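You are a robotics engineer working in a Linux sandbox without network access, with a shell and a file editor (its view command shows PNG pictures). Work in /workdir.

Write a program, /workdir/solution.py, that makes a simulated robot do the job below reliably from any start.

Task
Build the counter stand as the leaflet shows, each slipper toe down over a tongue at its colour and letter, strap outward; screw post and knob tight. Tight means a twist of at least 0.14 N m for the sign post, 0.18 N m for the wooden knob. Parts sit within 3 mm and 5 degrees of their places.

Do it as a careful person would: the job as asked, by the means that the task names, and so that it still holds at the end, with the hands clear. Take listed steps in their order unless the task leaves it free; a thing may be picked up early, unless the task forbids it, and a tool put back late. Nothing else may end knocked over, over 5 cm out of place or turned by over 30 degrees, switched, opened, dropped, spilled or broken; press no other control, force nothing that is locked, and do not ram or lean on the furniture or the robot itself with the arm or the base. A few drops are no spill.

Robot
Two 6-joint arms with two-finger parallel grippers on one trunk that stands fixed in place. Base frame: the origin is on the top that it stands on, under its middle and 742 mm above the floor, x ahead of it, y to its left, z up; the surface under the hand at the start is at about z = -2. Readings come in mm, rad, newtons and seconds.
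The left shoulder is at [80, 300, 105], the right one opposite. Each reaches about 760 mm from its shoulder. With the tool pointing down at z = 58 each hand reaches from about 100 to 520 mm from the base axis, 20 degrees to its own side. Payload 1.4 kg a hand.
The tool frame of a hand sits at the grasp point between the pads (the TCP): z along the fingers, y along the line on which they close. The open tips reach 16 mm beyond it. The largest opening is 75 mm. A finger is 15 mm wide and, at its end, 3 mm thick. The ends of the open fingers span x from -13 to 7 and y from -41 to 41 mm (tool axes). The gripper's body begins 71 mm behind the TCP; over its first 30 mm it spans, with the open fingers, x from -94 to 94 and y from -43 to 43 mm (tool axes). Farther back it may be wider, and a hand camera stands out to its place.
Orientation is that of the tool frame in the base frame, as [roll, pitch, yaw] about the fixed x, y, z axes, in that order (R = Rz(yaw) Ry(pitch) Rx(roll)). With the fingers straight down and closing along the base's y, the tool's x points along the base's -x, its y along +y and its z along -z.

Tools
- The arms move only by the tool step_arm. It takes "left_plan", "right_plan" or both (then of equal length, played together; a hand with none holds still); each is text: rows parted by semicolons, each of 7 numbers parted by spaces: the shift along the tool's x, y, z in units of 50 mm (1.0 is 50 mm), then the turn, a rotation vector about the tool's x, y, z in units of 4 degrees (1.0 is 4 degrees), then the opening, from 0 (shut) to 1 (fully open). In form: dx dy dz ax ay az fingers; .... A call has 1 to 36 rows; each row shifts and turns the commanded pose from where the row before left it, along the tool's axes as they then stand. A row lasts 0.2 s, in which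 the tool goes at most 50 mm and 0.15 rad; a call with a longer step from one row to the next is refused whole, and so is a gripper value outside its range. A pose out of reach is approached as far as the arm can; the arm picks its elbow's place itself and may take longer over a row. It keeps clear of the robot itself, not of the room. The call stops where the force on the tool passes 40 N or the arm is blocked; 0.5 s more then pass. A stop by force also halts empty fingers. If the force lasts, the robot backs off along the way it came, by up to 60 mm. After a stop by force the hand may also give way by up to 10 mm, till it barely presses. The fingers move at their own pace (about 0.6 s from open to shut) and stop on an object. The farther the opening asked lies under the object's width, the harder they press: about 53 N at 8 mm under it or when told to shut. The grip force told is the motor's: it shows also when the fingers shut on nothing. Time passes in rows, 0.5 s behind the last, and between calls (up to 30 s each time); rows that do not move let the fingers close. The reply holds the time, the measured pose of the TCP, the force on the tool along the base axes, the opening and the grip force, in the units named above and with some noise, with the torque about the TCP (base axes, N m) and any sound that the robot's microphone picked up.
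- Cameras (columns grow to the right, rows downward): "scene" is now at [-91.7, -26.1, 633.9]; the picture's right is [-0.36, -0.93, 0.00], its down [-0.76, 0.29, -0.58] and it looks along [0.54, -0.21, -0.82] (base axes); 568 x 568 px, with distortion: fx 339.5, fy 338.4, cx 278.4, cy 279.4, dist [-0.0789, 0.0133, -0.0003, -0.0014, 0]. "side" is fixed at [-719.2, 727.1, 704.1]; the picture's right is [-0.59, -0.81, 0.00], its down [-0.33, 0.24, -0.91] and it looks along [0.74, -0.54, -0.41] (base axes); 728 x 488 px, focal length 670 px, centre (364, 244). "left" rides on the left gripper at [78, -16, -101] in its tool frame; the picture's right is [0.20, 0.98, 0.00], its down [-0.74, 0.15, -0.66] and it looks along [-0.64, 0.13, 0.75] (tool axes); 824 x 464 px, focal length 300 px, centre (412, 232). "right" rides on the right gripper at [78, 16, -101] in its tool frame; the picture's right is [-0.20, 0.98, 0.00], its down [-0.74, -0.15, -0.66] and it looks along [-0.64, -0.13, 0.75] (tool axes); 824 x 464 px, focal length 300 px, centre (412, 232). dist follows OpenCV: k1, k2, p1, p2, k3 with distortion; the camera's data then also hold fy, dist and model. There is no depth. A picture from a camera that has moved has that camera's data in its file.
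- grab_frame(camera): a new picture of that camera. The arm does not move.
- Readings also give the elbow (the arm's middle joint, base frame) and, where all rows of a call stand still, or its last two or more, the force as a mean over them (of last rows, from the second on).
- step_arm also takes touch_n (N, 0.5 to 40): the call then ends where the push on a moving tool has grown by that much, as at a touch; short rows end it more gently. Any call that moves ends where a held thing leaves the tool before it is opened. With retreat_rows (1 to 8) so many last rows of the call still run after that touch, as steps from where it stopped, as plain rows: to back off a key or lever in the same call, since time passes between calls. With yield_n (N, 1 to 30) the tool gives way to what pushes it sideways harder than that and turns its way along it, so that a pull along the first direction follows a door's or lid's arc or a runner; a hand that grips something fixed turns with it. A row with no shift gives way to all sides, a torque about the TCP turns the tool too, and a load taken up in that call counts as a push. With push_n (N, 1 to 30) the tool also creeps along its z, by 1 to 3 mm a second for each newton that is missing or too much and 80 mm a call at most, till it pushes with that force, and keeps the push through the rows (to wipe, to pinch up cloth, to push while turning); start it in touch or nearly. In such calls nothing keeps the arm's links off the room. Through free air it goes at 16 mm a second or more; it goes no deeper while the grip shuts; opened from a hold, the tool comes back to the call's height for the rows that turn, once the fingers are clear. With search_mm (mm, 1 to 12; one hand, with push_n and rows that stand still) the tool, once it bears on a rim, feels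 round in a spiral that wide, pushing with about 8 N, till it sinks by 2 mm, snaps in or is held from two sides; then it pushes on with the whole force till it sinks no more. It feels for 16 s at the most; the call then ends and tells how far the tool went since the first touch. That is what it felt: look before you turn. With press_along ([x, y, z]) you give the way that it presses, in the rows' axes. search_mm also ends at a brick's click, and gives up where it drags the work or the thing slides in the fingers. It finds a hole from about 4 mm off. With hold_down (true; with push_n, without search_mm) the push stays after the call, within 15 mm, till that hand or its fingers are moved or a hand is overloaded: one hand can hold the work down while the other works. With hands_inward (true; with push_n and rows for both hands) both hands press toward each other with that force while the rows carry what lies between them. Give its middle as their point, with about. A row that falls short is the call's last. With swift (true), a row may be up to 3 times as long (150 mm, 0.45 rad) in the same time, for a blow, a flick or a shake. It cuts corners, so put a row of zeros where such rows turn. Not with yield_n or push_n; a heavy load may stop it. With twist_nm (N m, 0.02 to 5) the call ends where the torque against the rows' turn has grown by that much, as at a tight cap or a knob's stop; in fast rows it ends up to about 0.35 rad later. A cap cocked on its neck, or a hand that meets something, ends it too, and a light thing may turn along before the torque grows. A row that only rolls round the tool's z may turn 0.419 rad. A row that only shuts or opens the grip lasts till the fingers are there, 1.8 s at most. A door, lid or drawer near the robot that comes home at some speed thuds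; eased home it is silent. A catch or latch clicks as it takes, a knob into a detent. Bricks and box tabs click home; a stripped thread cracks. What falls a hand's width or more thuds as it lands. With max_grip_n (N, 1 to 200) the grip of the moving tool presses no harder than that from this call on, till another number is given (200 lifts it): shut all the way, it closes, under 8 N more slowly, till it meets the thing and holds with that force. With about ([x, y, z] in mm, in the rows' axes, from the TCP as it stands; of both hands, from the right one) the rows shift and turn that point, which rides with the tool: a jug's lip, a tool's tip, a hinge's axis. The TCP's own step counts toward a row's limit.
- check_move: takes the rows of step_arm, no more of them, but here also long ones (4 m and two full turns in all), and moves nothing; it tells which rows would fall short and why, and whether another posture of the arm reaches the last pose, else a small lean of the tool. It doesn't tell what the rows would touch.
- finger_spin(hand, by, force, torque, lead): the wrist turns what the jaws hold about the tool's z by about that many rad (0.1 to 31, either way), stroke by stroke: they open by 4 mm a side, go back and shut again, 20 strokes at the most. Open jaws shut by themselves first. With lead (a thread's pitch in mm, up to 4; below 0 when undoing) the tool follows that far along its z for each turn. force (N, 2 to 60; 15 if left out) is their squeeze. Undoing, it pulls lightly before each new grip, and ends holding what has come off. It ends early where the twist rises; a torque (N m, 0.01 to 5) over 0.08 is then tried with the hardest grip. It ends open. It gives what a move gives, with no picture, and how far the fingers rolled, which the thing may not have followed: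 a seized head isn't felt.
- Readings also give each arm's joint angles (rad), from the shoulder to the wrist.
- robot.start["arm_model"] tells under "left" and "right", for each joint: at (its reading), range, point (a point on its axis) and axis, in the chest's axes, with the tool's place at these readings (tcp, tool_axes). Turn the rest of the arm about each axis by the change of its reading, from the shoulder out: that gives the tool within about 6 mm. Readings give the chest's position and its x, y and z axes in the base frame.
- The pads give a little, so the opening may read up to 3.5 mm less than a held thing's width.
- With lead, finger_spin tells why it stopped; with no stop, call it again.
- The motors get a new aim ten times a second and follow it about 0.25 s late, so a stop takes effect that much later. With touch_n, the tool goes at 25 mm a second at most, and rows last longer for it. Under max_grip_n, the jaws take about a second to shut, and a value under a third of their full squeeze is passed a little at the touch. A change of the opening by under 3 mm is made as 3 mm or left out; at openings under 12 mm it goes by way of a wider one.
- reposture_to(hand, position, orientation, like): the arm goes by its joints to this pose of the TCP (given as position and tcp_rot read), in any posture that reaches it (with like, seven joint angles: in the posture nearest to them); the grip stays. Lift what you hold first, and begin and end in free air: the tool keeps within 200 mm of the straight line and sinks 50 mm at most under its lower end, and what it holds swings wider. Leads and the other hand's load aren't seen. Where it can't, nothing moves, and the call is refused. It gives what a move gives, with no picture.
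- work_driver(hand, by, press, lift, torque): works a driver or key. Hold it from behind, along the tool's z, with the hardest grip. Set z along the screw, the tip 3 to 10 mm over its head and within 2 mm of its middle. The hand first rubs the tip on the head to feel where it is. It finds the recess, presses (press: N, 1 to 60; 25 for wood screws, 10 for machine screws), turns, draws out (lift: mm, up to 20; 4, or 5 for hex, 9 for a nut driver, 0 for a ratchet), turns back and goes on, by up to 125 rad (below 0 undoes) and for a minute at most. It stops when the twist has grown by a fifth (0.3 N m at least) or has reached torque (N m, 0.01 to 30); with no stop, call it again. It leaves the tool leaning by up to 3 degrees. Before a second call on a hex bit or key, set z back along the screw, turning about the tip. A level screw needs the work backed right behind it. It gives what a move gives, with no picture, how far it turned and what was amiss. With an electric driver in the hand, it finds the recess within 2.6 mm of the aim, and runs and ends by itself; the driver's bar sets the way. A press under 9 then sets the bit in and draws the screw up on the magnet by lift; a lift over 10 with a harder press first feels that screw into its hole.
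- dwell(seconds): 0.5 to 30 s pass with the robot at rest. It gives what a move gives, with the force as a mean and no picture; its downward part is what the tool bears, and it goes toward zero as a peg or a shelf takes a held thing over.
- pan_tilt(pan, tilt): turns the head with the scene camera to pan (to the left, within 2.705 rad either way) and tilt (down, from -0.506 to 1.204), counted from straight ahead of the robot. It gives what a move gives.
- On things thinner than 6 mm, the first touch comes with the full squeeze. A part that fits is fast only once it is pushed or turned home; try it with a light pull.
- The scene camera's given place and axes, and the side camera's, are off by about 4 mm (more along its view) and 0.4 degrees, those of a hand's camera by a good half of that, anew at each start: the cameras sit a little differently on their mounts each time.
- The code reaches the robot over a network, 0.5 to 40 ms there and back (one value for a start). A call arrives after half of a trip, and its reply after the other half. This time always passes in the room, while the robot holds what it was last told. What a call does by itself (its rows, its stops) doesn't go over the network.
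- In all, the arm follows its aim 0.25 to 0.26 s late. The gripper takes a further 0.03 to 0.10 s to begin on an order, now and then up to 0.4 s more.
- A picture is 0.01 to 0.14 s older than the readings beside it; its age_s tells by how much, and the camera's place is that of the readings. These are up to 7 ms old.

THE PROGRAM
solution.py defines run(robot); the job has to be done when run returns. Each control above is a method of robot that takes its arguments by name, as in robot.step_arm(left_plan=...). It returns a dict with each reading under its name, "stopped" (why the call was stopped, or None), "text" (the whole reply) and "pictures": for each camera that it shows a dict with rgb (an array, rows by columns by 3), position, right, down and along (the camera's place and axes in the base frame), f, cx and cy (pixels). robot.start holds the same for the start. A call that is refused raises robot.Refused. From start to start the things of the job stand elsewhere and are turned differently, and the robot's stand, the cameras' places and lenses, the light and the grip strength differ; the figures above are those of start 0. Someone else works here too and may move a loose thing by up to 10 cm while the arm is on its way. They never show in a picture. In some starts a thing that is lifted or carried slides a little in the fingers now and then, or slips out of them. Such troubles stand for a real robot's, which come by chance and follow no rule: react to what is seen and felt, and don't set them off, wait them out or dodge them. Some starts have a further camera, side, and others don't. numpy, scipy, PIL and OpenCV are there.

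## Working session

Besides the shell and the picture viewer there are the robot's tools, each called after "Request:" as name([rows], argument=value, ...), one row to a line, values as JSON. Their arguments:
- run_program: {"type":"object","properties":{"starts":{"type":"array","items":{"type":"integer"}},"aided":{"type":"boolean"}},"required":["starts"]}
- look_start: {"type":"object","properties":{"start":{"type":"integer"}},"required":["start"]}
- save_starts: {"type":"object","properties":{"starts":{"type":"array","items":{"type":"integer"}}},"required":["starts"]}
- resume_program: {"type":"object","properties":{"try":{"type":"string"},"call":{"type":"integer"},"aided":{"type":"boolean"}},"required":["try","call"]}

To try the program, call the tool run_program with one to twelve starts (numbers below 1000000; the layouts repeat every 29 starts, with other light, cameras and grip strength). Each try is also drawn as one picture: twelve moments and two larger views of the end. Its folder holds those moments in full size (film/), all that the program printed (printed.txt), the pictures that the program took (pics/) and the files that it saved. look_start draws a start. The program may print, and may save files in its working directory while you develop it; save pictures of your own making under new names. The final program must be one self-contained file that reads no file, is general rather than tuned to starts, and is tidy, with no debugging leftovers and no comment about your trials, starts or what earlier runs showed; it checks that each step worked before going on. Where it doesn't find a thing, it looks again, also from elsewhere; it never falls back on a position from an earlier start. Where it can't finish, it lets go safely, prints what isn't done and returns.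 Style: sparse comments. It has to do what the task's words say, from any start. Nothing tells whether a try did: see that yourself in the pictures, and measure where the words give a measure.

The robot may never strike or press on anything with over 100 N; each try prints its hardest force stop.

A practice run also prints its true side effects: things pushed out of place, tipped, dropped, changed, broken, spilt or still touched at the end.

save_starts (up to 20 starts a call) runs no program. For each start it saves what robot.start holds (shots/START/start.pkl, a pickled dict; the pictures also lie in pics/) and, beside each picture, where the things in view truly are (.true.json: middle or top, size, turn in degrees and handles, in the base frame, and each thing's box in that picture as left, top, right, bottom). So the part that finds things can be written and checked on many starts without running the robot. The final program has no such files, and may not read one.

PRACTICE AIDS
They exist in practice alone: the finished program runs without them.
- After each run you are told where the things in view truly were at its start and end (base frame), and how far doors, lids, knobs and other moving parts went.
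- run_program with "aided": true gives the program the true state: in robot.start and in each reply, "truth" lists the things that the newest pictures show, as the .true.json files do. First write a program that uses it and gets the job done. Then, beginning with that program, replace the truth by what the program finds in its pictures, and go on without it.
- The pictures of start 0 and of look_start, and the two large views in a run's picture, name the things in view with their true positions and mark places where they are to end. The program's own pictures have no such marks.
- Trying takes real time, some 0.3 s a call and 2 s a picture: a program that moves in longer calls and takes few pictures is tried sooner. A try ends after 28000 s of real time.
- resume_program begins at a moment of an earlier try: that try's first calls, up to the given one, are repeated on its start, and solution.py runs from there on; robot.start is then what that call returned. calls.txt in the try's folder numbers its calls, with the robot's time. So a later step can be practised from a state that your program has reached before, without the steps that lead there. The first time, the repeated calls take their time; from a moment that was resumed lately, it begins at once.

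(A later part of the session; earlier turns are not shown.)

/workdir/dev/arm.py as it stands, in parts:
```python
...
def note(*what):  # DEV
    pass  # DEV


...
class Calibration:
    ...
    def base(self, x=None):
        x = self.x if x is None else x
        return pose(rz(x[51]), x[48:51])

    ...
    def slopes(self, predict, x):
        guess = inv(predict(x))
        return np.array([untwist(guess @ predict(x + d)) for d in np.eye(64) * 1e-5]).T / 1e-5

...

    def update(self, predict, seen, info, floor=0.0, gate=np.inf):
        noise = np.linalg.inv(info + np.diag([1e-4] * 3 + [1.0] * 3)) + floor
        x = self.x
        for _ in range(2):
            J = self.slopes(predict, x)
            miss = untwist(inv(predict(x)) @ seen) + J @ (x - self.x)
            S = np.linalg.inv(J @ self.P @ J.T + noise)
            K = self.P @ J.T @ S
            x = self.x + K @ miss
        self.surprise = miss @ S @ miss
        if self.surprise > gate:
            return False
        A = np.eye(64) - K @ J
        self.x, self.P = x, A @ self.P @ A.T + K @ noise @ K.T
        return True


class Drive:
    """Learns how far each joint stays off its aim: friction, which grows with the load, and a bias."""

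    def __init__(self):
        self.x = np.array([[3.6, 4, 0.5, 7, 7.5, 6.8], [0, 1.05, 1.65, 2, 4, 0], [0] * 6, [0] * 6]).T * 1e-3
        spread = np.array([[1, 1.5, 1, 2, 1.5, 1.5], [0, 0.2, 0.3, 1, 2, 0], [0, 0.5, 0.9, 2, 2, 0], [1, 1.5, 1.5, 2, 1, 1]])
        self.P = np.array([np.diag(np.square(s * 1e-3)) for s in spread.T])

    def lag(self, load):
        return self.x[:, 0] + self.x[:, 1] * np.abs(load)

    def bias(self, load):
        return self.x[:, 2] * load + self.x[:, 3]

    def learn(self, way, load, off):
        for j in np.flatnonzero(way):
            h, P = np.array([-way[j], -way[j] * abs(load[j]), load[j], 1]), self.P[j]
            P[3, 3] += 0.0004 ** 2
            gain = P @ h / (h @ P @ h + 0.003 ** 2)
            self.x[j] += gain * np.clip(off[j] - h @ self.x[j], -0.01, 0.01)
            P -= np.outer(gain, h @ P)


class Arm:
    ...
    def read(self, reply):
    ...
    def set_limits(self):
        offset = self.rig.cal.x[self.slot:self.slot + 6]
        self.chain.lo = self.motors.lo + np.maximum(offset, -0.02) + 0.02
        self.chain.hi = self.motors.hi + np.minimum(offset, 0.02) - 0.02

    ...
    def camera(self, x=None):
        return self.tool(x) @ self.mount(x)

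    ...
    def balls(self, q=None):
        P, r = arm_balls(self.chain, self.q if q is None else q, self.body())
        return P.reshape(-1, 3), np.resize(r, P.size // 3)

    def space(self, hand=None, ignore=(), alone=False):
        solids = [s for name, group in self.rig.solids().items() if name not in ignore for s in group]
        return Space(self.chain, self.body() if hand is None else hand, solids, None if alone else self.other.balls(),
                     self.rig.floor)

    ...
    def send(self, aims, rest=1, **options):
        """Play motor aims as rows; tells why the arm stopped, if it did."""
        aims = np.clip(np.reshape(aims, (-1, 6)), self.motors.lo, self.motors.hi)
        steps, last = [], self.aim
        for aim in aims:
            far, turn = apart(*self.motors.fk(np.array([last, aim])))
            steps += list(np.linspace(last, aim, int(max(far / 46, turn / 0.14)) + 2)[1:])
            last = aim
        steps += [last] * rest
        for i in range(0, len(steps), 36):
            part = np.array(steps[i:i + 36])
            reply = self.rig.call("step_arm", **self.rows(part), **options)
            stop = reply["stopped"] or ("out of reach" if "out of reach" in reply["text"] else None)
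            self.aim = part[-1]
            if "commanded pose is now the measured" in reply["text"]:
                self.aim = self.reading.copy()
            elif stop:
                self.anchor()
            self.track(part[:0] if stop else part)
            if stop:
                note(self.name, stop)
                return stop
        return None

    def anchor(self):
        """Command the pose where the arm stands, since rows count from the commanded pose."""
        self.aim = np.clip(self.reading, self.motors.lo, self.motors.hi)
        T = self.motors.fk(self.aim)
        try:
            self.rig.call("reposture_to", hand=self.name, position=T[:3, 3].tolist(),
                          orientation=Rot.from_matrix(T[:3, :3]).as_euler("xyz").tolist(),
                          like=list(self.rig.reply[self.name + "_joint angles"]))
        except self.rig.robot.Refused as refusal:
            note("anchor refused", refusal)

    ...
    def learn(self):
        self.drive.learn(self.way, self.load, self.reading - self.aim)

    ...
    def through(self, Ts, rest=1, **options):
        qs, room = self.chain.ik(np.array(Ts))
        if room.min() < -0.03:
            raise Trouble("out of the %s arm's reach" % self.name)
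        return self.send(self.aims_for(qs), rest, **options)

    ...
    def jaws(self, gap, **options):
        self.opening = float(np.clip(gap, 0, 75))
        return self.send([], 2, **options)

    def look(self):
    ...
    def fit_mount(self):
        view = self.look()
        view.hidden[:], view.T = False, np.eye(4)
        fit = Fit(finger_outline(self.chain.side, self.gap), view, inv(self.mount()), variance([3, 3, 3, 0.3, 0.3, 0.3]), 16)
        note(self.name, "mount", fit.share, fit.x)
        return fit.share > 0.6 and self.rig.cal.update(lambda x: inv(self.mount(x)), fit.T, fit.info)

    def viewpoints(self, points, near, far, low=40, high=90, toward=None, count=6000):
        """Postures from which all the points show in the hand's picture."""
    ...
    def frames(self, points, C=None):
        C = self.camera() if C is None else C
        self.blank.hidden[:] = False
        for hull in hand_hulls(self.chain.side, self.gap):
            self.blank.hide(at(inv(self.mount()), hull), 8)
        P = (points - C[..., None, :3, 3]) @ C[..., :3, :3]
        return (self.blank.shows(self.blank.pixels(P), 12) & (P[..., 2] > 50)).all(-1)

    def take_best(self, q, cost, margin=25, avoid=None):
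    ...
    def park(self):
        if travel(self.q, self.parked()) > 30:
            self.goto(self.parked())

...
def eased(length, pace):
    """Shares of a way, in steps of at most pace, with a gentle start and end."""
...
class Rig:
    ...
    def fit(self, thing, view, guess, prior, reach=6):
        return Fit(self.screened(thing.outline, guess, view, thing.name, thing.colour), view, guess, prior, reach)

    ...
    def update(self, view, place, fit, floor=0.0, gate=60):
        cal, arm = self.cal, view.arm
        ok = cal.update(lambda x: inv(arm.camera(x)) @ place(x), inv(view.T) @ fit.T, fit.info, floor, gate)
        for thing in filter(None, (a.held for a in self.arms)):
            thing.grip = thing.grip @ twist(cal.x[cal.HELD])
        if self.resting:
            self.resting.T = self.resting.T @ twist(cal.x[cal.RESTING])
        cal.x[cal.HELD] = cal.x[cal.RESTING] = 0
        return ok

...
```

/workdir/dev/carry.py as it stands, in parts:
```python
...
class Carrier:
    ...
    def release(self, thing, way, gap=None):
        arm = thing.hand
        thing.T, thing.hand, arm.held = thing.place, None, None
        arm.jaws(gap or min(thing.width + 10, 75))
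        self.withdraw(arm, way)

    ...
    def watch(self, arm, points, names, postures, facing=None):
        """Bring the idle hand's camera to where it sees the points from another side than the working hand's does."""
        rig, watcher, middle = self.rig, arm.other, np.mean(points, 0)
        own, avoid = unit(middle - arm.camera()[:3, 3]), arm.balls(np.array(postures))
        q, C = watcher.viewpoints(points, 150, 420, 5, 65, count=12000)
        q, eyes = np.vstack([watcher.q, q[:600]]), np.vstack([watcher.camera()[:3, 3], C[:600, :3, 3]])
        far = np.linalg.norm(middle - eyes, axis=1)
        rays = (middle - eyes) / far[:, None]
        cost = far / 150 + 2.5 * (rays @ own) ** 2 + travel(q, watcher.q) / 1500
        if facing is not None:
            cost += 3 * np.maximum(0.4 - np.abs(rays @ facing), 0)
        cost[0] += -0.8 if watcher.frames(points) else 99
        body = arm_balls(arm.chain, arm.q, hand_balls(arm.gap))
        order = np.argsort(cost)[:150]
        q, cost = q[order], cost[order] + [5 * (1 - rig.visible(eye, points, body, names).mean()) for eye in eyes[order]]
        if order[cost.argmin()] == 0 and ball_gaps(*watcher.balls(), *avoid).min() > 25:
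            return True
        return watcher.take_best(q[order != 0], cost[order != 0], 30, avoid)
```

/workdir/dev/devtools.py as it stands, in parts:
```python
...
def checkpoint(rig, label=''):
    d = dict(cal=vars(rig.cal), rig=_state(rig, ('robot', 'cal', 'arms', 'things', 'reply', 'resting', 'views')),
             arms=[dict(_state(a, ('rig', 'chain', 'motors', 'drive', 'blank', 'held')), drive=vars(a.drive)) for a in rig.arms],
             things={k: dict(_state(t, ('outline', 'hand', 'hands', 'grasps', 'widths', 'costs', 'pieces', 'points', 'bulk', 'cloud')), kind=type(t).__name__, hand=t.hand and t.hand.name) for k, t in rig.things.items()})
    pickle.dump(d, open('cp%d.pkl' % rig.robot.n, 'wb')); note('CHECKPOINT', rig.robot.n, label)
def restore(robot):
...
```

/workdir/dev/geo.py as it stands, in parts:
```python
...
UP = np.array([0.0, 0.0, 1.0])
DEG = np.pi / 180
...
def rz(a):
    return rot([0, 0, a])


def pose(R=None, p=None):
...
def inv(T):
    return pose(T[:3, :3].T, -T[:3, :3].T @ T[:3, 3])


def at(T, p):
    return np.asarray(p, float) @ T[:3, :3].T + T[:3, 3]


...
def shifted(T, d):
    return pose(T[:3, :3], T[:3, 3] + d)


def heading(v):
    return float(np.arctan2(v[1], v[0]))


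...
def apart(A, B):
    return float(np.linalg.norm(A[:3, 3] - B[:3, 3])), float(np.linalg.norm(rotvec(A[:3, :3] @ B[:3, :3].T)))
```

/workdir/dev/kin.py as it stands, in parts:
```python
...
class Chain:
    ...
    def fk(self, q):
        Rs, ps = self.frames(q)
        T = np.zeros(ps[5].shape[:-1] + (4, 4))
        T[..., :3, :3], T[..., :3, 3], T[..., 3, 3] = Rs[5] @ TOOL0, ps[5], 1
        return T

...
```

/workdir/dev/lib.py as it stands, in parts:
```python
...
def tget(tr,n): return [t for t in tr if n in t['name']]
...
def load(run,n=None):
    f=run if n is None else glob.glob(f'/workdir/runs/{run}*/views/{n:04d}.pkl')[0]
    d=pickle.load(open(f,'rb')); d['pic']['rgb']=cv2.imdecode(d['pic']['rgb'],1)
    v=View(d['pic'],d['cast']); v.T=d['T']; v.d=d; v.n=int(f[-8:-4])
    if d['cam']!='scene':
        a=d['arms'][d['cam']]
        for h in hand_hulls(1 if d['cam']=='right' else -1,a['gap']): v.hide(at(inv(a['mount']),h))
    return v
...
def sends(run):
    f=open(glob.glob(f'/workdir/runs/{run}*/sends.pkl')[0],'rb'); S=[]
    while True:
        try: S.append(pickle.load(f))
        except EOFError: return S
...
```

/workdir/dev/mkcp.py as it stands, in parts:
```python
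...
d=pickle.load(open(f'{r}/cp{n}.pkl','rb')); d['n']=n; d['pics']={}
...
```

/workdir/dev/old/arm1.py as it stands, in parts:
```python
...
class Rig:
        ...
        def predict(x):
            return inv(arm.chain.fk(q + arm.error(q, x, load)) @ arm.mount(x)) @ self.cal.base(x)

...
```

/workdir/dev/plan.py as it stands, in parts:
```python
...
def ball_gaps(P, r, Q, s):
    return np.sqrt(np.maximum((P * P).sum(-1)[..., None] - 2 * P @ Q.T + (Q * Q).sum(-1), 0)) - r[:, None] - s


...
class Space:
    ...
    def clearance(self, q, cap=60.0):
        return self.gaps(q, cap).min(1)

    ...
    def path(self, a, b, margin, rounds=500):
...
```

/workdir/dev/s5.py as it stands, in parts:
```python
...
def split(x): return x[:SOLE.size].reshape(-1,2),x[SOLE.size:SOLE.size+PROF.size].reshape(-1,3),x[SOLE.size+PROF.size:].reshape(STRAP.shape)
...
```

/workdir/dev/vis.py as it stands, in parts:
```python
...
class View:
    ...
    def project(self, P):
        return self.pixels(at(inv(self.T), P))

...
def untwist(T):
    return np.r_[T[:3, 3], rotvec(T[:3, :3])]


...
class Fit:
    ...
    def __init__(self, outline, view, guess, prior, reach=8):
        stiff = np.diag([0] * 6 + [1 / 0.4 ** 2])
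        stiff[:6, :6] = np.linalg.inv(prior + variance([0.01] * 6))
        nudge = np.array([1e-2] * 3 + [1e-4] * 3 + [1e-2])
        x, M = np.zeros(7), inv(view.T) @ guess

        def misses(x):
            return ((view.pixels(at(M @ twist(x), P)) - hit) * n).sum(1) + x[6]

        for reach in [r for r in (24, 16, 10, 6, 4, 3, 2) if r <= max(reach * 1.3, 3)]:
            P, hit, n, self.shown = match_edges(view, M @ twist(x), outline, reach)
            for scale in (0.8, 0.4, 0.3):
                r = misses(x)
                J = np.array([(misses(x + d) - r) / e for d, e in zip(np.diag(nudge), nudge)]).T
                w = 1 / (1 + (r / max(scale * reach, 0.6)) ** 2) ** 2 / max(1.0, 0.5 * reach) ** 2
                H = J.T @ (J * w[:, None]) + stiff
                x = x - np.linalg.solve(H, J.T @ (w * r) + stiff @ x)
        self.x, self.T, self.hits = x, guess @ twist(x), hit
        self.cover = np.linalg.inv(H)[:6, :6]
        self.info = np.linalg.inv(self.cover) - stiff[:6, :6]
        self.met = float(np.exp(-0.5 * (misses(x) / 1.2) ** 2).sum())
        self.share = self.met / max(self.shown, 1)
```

View /workdir/v/a.jpg

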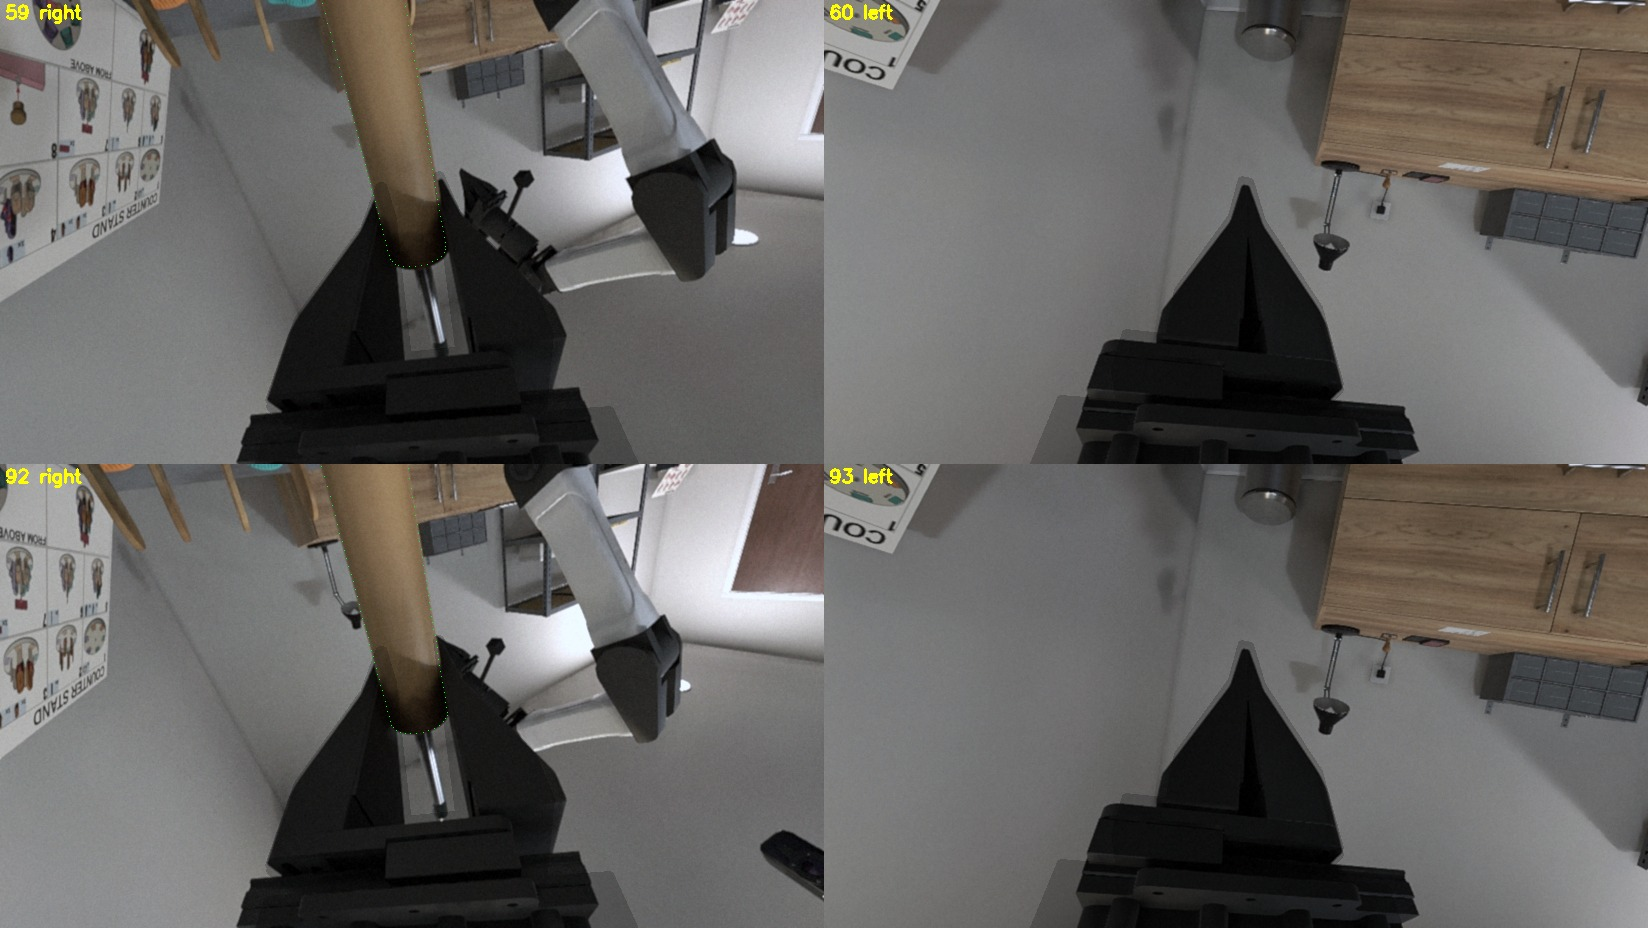

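```bash
cd /workdir/dev; sed -n 48,62p ../runs/012_start6/calls.txt; python3 - <<'EOF'
from lib import *
for s in sends('012'):
    if s['arm']=='left': print(s['n'],s['a0'],s['aim'],s['reading'],s['stop'])
for n in (50,59,60):
  v=load('012',n); print(v.d['cam'],v.d['arms']['left']['q'],'\n',v.T[:3],'\n',v.told[:3],v.project(v.d['base'][:3,3]), at(inv(v.T),v.d['base'][:3,3]))
print(v.d['arms']['left']['mount'])
EOF
```

```text
48 82.9 s check_move
49 88.8 s step_arm
50 88.8 s grab_frame
51 91.2 s step_arm
52 92.9 s step_arm
53 94.0 s step_arm
54 96.0 s step_arm
55 96.0 s check_move
56 100.0 s step_arm
57 100.0 s check_move
58 104.7 s step_arm
59 105.0 s grab_frame
60 105.0 s grab_frame
61 107.2 s step_arm
62 107.2 s grab_frame
56 [-0.52  0.18  1.5   1.39  0.8  -1.98] [ 1.22 -0.5   1.49  1.26  0.02  0.03] [ 1.2  -0.49  1.48  1.29  0.04  0.01] None
right [-0.55  0.19  1.52  1.29  0.78 -2.01] 
 [[ -0.5   -0.29   0.82 446.4 ]
 [  0.85  -0.37   0.38 -61.32]
 [  0.19   0.88   0.43 151.3 ]] 
 [[ -0.52  -0.25   0.82 429.3 ]
 [  0.82  -0.41   0.39 -48.  ]
 [  0.24   0.88   0.42 151.6 ]] [ 8508.   -8947.67] [ 135.17 -153.24  -38.82]
right [ 1.19 -0.49  1.48  1.21  0.01 -0.01] 
 [[ -0.92   0.32  -0.22 421.69]
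 [ -0.32  -0.33   0.89 -18.97]
 [  0.21   0.89   0.41 179.83]] 
 [[ -0.9    0.37  -0.21 406.  ]
 [ -0.34  -0.32   0.88 -18.8 ]
 [  0.26   0.87   0.42 181.1 ]] [  128.38 -1011.03] [ -42.   -184.33   44.43]
left [ 1.19 -0.49  1.48  1.21  0.01 -0.01] 
 [[ -0.96  -0.18   0.23 118.12]
 [  0.24  -0.04   0.97 395.59]
 [ -0.16   0.98   0.08 342.93]] 
 [[ -0.97  -0.12   0.21 104.1 ]
 [  0.21   0.02   0.98 386.4 ]
 [ -0.12   0.99   0.01 338.3 ]] [-16530.93 -20701.94] [-282.85 -349.47 -252.7 ]
[[   0.2    -0.74   -0.64   76.8 ]
 [   0.98    0.15    0.13  -18.16]
 [   0.     -0.66    0.75 -100.93]
 [   0.      0.      0.      1.  ]]
```

```bash
cd /workdir/dev; python3 - <<'EOF'
s=open('vis.py').read()
s=s.replace("        self.info = np.linalg.inv(self.cover) - stiff[:6, :6]\n","        self.info, self.pull = np.linalg.inv(self.cover) - stiff[:6, :6], (stiff @ x)[:6]\n")
open('vis.py','w').write(s)
s=open('arm.py').read()
a=s.index("    def update(self, predict, seen"); b=s.index("class Drive:")
s=s[:a]+'''    def update(self, predict, seen, fit, floor=0.0, gate=np.inf):
        noise = np.linalg.inv(fit.info + np.diag([1e-3] * 3 + [3.0] * 3))
        x, further, noise = self.x, noise @ fit.pull, noise + floor
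        for _ in range(2):
            J = self.slopes(predict, x)
            miss = untwist(inv(predict(x)) @ seen) + further + J @ (x - self.x)
            S = np.linalg.inv(J @ self.P @ J.T + noise)
            K = self.P @ J.T @ S
            x = self.x + K @ miss
        self.surprise = miss @ S @ miss
        if self.surprise > gate:
            return False
        A = np.eye(64) - K @ J
        self.x, self.P = x, A @ self.P @ A.T + K @ noise @ K.T
        return True


'''+s[b:]
s=s.replace("fit.T, fit.info)","fit.T, fit)").replace("fit.T, fit.info, floor","fit.T, fit, floor")
s=s.replace('''        steps, last = [], self.aim
        for aim in aims:
            far, turn = apart(*self.motors.fk(np.array([last, aim])))
            steps += list(np.linspace(last, aim, int(max(far / 46, turn / 0.14)) + 2)[1:])
            last = aim
        steps += [last] * rest
''','''        steps = [self.aim]
        for aim in aims:
            steps += self.split(steps[-1], aim)
        steps = steps[1:] + steps[-1:] * rest
''')
s=s.replace('''    def anchor(self):''','''    def split(self, a, b):
        far, turn = apart(*self.motors.fk(np.array([a, b])))
        return [b] if far < 49 and turn < 0.147 else self.split(a, (a + b) / 2) + self.split((a + b) / 2, b)

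    def anchor(self):''')
s=s.replace("self.motors.lo + np.maximum(offset, -0.02) + 0.02","self.motors.lo + np.maximum(offset, -0.02) + [0.02, 0.02, 0.2, 0.02, 0.02, 0.02]")
open('arm.py','w').write(s)
s=open('carry.py').read()
a=s.index("        q, C = watcher.viewpoints(points, 150"); b=s.index("        far = np.linalg.norm(middle - eyes")
s=s[:a]+'''        q, C = (a[:900] for a in watcher.viewpoints(points, 140, 480, 0, 70, count=20000))
        room = watcher.space()
        room.other = avoid
        q, C = np.vstack([watcher.q, q]), np.vstack([[watcher.camera()], C])
        free = np.concatenate([room.clearance(some, 27) > 26 for some in np.array_split(q, len(q) // 60 + 1)])
        stay, free[0] = free[0] and watcher.frames(points), True
        q, eyes = q[free], C[free, :3, 3]
'''+s[b:]
s=s.replace("-0.8 if watcher.frames(points) else 99","-0.8 if stay else 99")
s=s.replace('''        if order[cost.argmin()] == 0 and ball_gaps(*watcher.balls(), *avoid).min() > 25:
            return True
        return watcher.take_best(q[order != 0], cost[order != 0], 30, avoid)''','''        note("watch", len(free), free.sum(), cost.min())
        if not (stay and order[cost.argmin()] == 0) and not watcher.take_best(q[order != 0], cost[order != 0], 24):
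            watcher.park()''')
open('carry.py','w').write(s)
EOF
python3 - <<'EOF'
import sys; sys.path.insert(0,'/workdir/dev')
from lib import *
print(tget(load('012',153).d['truth'],'post'),tget(load('012',97).d['truth'],'post'))
EOF
sed -n '1,/^def short/p' t8.py > t9.py; cat >> t9.py <<'EOF'
def run(robot):
    rig = restore(robot); car = Carrier(rig); o = rig.things['post']; a = o.hand; hi, lo = 50 * DEG, -75 * DEG
    B = lambda z=0: shifted(rig.cal.base(), z * UP)
    tool = lambda z, t=hi: B(z) @ pose(rz(t)) @ inv(o.grip)
    yaw = lambda: heading((inv(B()) @ o.place)[:3, 0])
    def true(): a.look(); t = tget('post')[0]; return t['yaw'], t['centre'][2]
    for k in range(14):
        z = max(6 - k * .5, 0)
        a.jaws(41); y = yaw(); a.through([tool(z, y + (hi - y) * s) for s in eased(hi - y, .135)]); a.learn()
        a.jaws(0, max_grip_n=12)
        r = a.through([tool(z, hi + (lo - hi) * s) for s in eased(hi - lo, .135)], **(dict(twist_nm=.15) if k > 7 else {}))
        note('stroke', k, r, yaw() / DEG, a.torque, true() if k > 6 else '')
        if r: break
    checkpoint(rig, 'seated')
    a.jaws(41); y = yaw(); a.through([tool(z, y + (.6 - y) * s) for s in eased(abs(.6 - y), .135)]); note(true()); a.jaws(0, max_grip_n=200)
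    y = yaw()
    for k in range(1, 40):
        r = a.through([tool(0, y - (k - s) * 2.5 * DEG) for s in (.5, 0)], 3); note('tight', k * 2.5, (y - yaw()) / DEG, a.torque, a.force, true(), r, 'crack' in rig.reply['text'])
        if r: break
    car.release(o, 0, 45)
EOF
python3 mkcp.py 012_start6 98 && sh build.sh tboot.py cp.py t9.py
```

```text
[{'name': 'sign post', 'centre': [376.0, 105.0, 153.0], 'size': [25.0, 25.0, 251.0], 'yaw': -22.0, 'tilt': 0, 'foot_top_z': [28.0, 279.0]}] [{'name': 'sign post', 'centre': [376.0, 105.0, 158.0], 'size': [25.0, 25.0, 251.0], 'yaw': -168.0, 'tilt': 0, 'foot_top_z': [32.0, 283.0]}]
```

Request:
resume_program(try="012_start6", call=98, aided=true)

```text
start 6: the program ran to its end; ended at 361 s after 132 calls; force stops 0; side effects: none; picture: runs/013_start6/film.png
truly, at the start (base frame, mm): stand base middle [376.0, 105.0, 20.0], turned -90.0 degrees; small orange right-foot slipper middle [366.0, -208.0, 24.0], turned 2.0 degrees; small orange left-foot slipper middle [490.0, 437.0, 24.0], turned -176.0 degrees; small purple right-foot slipper middle [194.0, 447.0, 24.0], turned 89.0 degrees; small purple left-foot slipper middle [509.0, -249.0, 24.0], turned -13.0 degrees; small teal right-foot slipper middle [90.0, -116.0, 24.0], turned -83.0 degrees; small teal left-foot slipper middle [350.0, 491.0, 24.0], turned 169.0 degrees; wooden tongue middle [283.0, 288.0, 66.0], turned -90.0 degrees; wooden tongue middle [317.0, 287.0, 66.0], turned -90.0 degrees; wooden tongue middle [357.0, 287.0, 66.0], turned -90.0 degrees; wooden tongue middle [403.0, 287.0, 66.0], turned -90.0 degrees; wooden tongue middle [443.0, 287.0, 66.0], turned -90.0 degrees; wooden tongue middle [477.0, 286.0, 66.0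], turned -90.0 degrees; stand sign middle [612.0, -95.0, 25.0], turned -109.0 degrees; sign post middle [581.0, 29.0, 139.0], turned -117.0 degrees; wooden knob middle [181.0, -25.0, 14.0], turned 99.0 degrees
truly, at the end (base frame, mm): stand base middle [376.0, 105.0, 20.0], turned -90.0 degrees; small orange right-foot slipper middle [366.0, -208.0, 24.0], turned 2.0 degrees; small orange left-foot slipper middle [490.0, 437.0, 24.0], turned -176.0 degrees; small purple right-foot slipper middle [194.0, 447.0, 24.0], turned 89.0 degrees; small purple left-foot slipper middle [509.0, -249.0, 24.0], turned -13.0 degrees; small teal right-foot slipper middle [90.0, -116.0, 24.0], turned -83.0 degrees; small teal left-foot slipper middle [350.0, 491.0, 24.0], turned 169.0 degrees; wooden tongue middle [283.0, 288.0, 66.0], turned -90.0 degrees; wooden tongue middle [317.0, 287.0, 66.0], turned -90.0 degrees; wooden tongue middle [357.0, 287.0, 66.0], turned -90.0 degrees; wooden tongue middle [403.0, 287.0, 66.0], turned -90.0 degrees; wooden tongue middle [443.0, 287.0, 66.0], turned -90.0 degrees; wooden tongue middle [477.0, 286.0, 66.0], turned -90.0 degrees; stand sign middle [612.0, -95.0, 25.0], turned -109.0 degrees; sign post middle [376.0, 105.0, 153.0], turned -32.0 degrees; wooden knob middle [181.0, -25.0, 14.0], turned 99.0 degrees
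```

```bash
cd /workdir/runs; grep -v " pic \| base " 013_start6/log.txt | cut -c1-200 | head -70
```

```text
 149.4 restored left [-0.1 0.9 -1.2 0.2 0.0 0.0]
 149.4 restored right [-0.00 -0.44 0.57 0.46 -0.01 0.30]
 162.2 stroke 0 None -74.94 [-0.04 0.05 0.01] 
 174.9 stroke 1 None -75.03 [-0.10 0.04 0.07] 
 187.4 stroke 2 None -74.99 [-0.06 0.01 0.04] 
 199.7 stroke 3 None -75.14 [0.00 0.06 0.06] 
 211.9 stroke 4 None -75.30 [0.09 0.03 0.07] 
 224.2 stroke 5 None -75.33 [0.20 -0.02 0.01] 
 236.5 stroke 6 None -75.19 [0.15 -0.06 0.02] 
 248.8 stroke 7 None -75.04 [-0.07 0.05 0.08] (-88.0, 154.0)
 264.3 stroke 8 None -75.09 [-0.03 -0.03 0.01] (147.0, 154.0)
 280.5 stroke 9 None -75.10 [0.13 0.03 0.03] (22.0, 153.0)
 288.3    reply: stopped in row 7 (right hand) the torque grew by the amount asked; the commanded pose is now the measured one
 291.9 right stopped in row 7 (right hand): the torque grew by the amount asked; the commanded pose is now the measured one
 291.9 stroke 10 stopped in row 7 (right hand): the torque grew by the amount asked; the commanded pose is now the measured one 7.65 [0.09 0.03 0.06] (-19.0, 153.0)
 291.9 CHECKPOINT 146 seated
 295.0 (-19.0, 153.0)
 297.6 tight 2.50 1.45 [-0.01 0.21 0.15] [4.8 2.9 1.6] (-20.0, 153.0) None False
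 299.2 tight 5.00 3.20 [-0.09 0.19 0.16] [5.4 2.6 1.1] (-22.0, 153.0) None False
 300.8 tight 7.50 6.04 [-0.06 0.14 0.23] [6.4 4.3 1.4] (-25.0, 153.0) None False
 302.3 tight 10.00 8.64 [-0.09 0.23 0.21] [6.8 3.8 2.4] (-27.0, 153.0) None False
 303.9 tight 12.50 10.93 [-0.12 0.27 0.32] [6.0 4.3 1.7] (-30.0, 153.0) None False
 305.4 tight 15.00 13.65 [-0.06 0.22 0.26] [6.4 4.7 1.5] (-32.0, 153.0) None False
 307.0 tight 17.50 15.93 [-0.04 0.23 0.32] [6.3 3.7 1.7] (-32.0, 153.0) None False
 308.6 tight 20.00 18.23 [0.00 0.25 0.27] [7.4 3.8 1.8] (-32.0, 153.0) None False
 310.1 tight 22.50 20.57 [-0.03 0.31 0.32] [5.8 4.0 1.1] (-32.0, 153.0) None False
 311.7 tight 25.00 23.14 [-0.09 0.20 0.18] [6.5 5.0 -0.1] (-32.0, 153.0) None False
 313.3 tight 27.50 25.56 [0.00 0.16 0.24] [6.3 4.0 0.3] (-32.0, 153.0) None False
 314.8 tight 30.00 28.15 [-0.05 0.19 0.30] [6.7 5.2 0.6] (-32.0, 153.0) None False
 316.4 tight 32.50 30.58 [-0.08 0.21 0.32] [5.2 2.7 1.1] (-32.0, 153.0) None False
 317.9 tight 35.00 33.09 [-0.02 0.21 0.44] [7.1 4.4 -0.2] (-32.0, 153.0) None False
 319.5 tight 37.50 35.50 [-0.02 0.19 0.51] [8.5 5.6 0.6] (-32.0, 153.0) None False
 321.1 tight 40.00 38.38 [-0.01 0.16 0.29] [5.1 4.6 0.9] (-32.0, 153.0) None False
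 322.6 tight 42.50 40.48 [-0.02 0.11 0.37] [6.5 5.1 -0.3] (-32.0, 153.0) None False
 324.2 tight 45.00 42.99 [0.02 0.12 0.35] [5.4 4.3 -0.1] (-32.0, 153.0) None False
 325.7 tight 47.50 45.55 [0.08 0.04 0.27] [1.8 -0.3 -2.5] (-32.0, 153.0) None False
 327.3 tight 50.00 48.00 [0.06 0.06 0.35] [0.1 -2.2 0.3] (-32.0, 153.0) None False
 328.9 tight 52.50 50.50 [0.16 0.02 0.44] [2.7 -2.3 -0.3] (-32.0, 153.0) None False
 330.4 tight 55.00 52.61 [0.17 0.03 0.50] [2.1 -2.4 -0.8] (-32.0, 153.0) None False
 332.0 tight 57.50 55.58 [-0.03 0.08 0.36] [3.0 -1.5 0.2] (-32.0, 153.0) None False
 333.6 tight 60.00 58.11 [0.13 -0.09 0.37] [2.9 -1.5 0.9] (-32.0, 153.0) None False
 335.1 tight 62.50 60.72 [-0.08 -0.03 0.30] [3.3 -1.1 -0.1] (-32.0, 153.0) None False
 336.7 tight 65.00 62.94 [0.06 -0.10 0.25] [2.6 -3.0 0.6] (-32.0, 153.0) None False
 338.2 tight 67.50 65.83 [0.11 0.00 0.35] [1.7 -3.9 0.6] (-32.0, 153.0) None False
 339.8 tight 70.00 68.05 [0.25 -0.05 0.41] [0.2 -5.2 -0.9] (-32.0, 153.0) None False
 341.3 tight 72.50 70.33 [0.02 0.03 0.40] [3.6 -4.9 0.0] (-32.0, 153.0) None False
 342.9 tight 75.00 73.36 [-0.01 -0.06 0.31] [0.8 -3.8 -0.1] (-32.0, 153.0) None False
 344.4 tight 77.50 75.90 [-0.01 -0.02 0.33] [3.0 -3.8 -0.2] (-32.0, 153.0) None False
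 346.0 tight 80.00 78.42 [-0.04 -0.09 0.42] [2.3 -3.9 -0.1] (-32.0, 153.0) None False
 347.6 tight 82.50 80.71 [-0.07 -0.06 0.33] [2.2 -4.1 -0.4] (-32.0, 153.0) None False
 349.1 tight 85.00 83.28 [-0.01 -0.10 0.36] [1.3 -4.5 -1.2] (-32.0, 153.0) None False
 350.7 tight 87.50 85.97 [0.03 0.01 0.41] [1.8 -5.3 -0.4] (-32.0, 153.0) None False
 352.2 tight 90.00 88.22 [0.05 0.02 0.39] [1.3 -6.3 0.6] (-32.0, 153.0) None False
 353.8 tight 92.50 91.29 [-0.07 -0.02 0.33] [3.2 -5.0 0.0] (-32.0, 153.0) None False
 355.3 tight 95.00 93.39 [-0.07 0.04 0.31] [3.7 -4.8 -0.9] (-32.0, 153.0) None False
 356.9 tight 97.50 96.24 [-0.17 0.03 0.36] [2.6 -4.3 0.4] (-32.0, 153.0) None False
```

```bash
cd /workdir/dev; python3 - <<'EOF'
from lib import *
import re
for s in sends('013')[40:54]+sends('013')[-5:]: print(s['n'],s['gap'],s['o'],re.search('right_finger_force: (\S+)',s['text'])[1],' '.join(l for l in s['text'].split('\n') if not l.startswith(('left_','right','chest','head'))))
EOF
```

```text
142 40.8 {} 0.0 time_s: 281.6
143 40.8 {} 0.0 time_s: 286.1
144 24.0 {'max_grip_n': 12} 14.9 time_s: 288.3
145 24.0 {'twist_nm': 0.15} 14.5 time_s: 291.9 stopped in row 7 (right hand): the torque grew by the amount asked; the commanded pose is now the measured one
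147 41.0 {} 0.1 time_s: 293.0
148 41.0 {} 0.1 time_s: 295.0
150 23.8 {'max_grip_n': 200} 51.8 time_s: 296.1
151 23.8 {} 51.7 time_s: 297.6
153 23.8 {} 51.5 time_s: 299.2
155 23.8 {} 52.1 time_s: 300.8
157 23.8 {} 51.8 time_s: 302.3
159 23.8 {} 52.0 time_s: 303.9
161 23.8 {} 52.4 time_s: 305.4
163 23.5 {} 52.2 time_s: 307.0
223 22.7 {} 51.9 time_s: 353.8
225 22.7 {} 51.8 time_s: 355.3
227 22.7 {} 52.5 time_s: 356.9
229 44.8 {} 0.1 time_s: 358.9
230 44.8 {} 0.0 time_s: 360.8<stdin>:3: SyntaxWarning: invalid escape sequence '\S'
```

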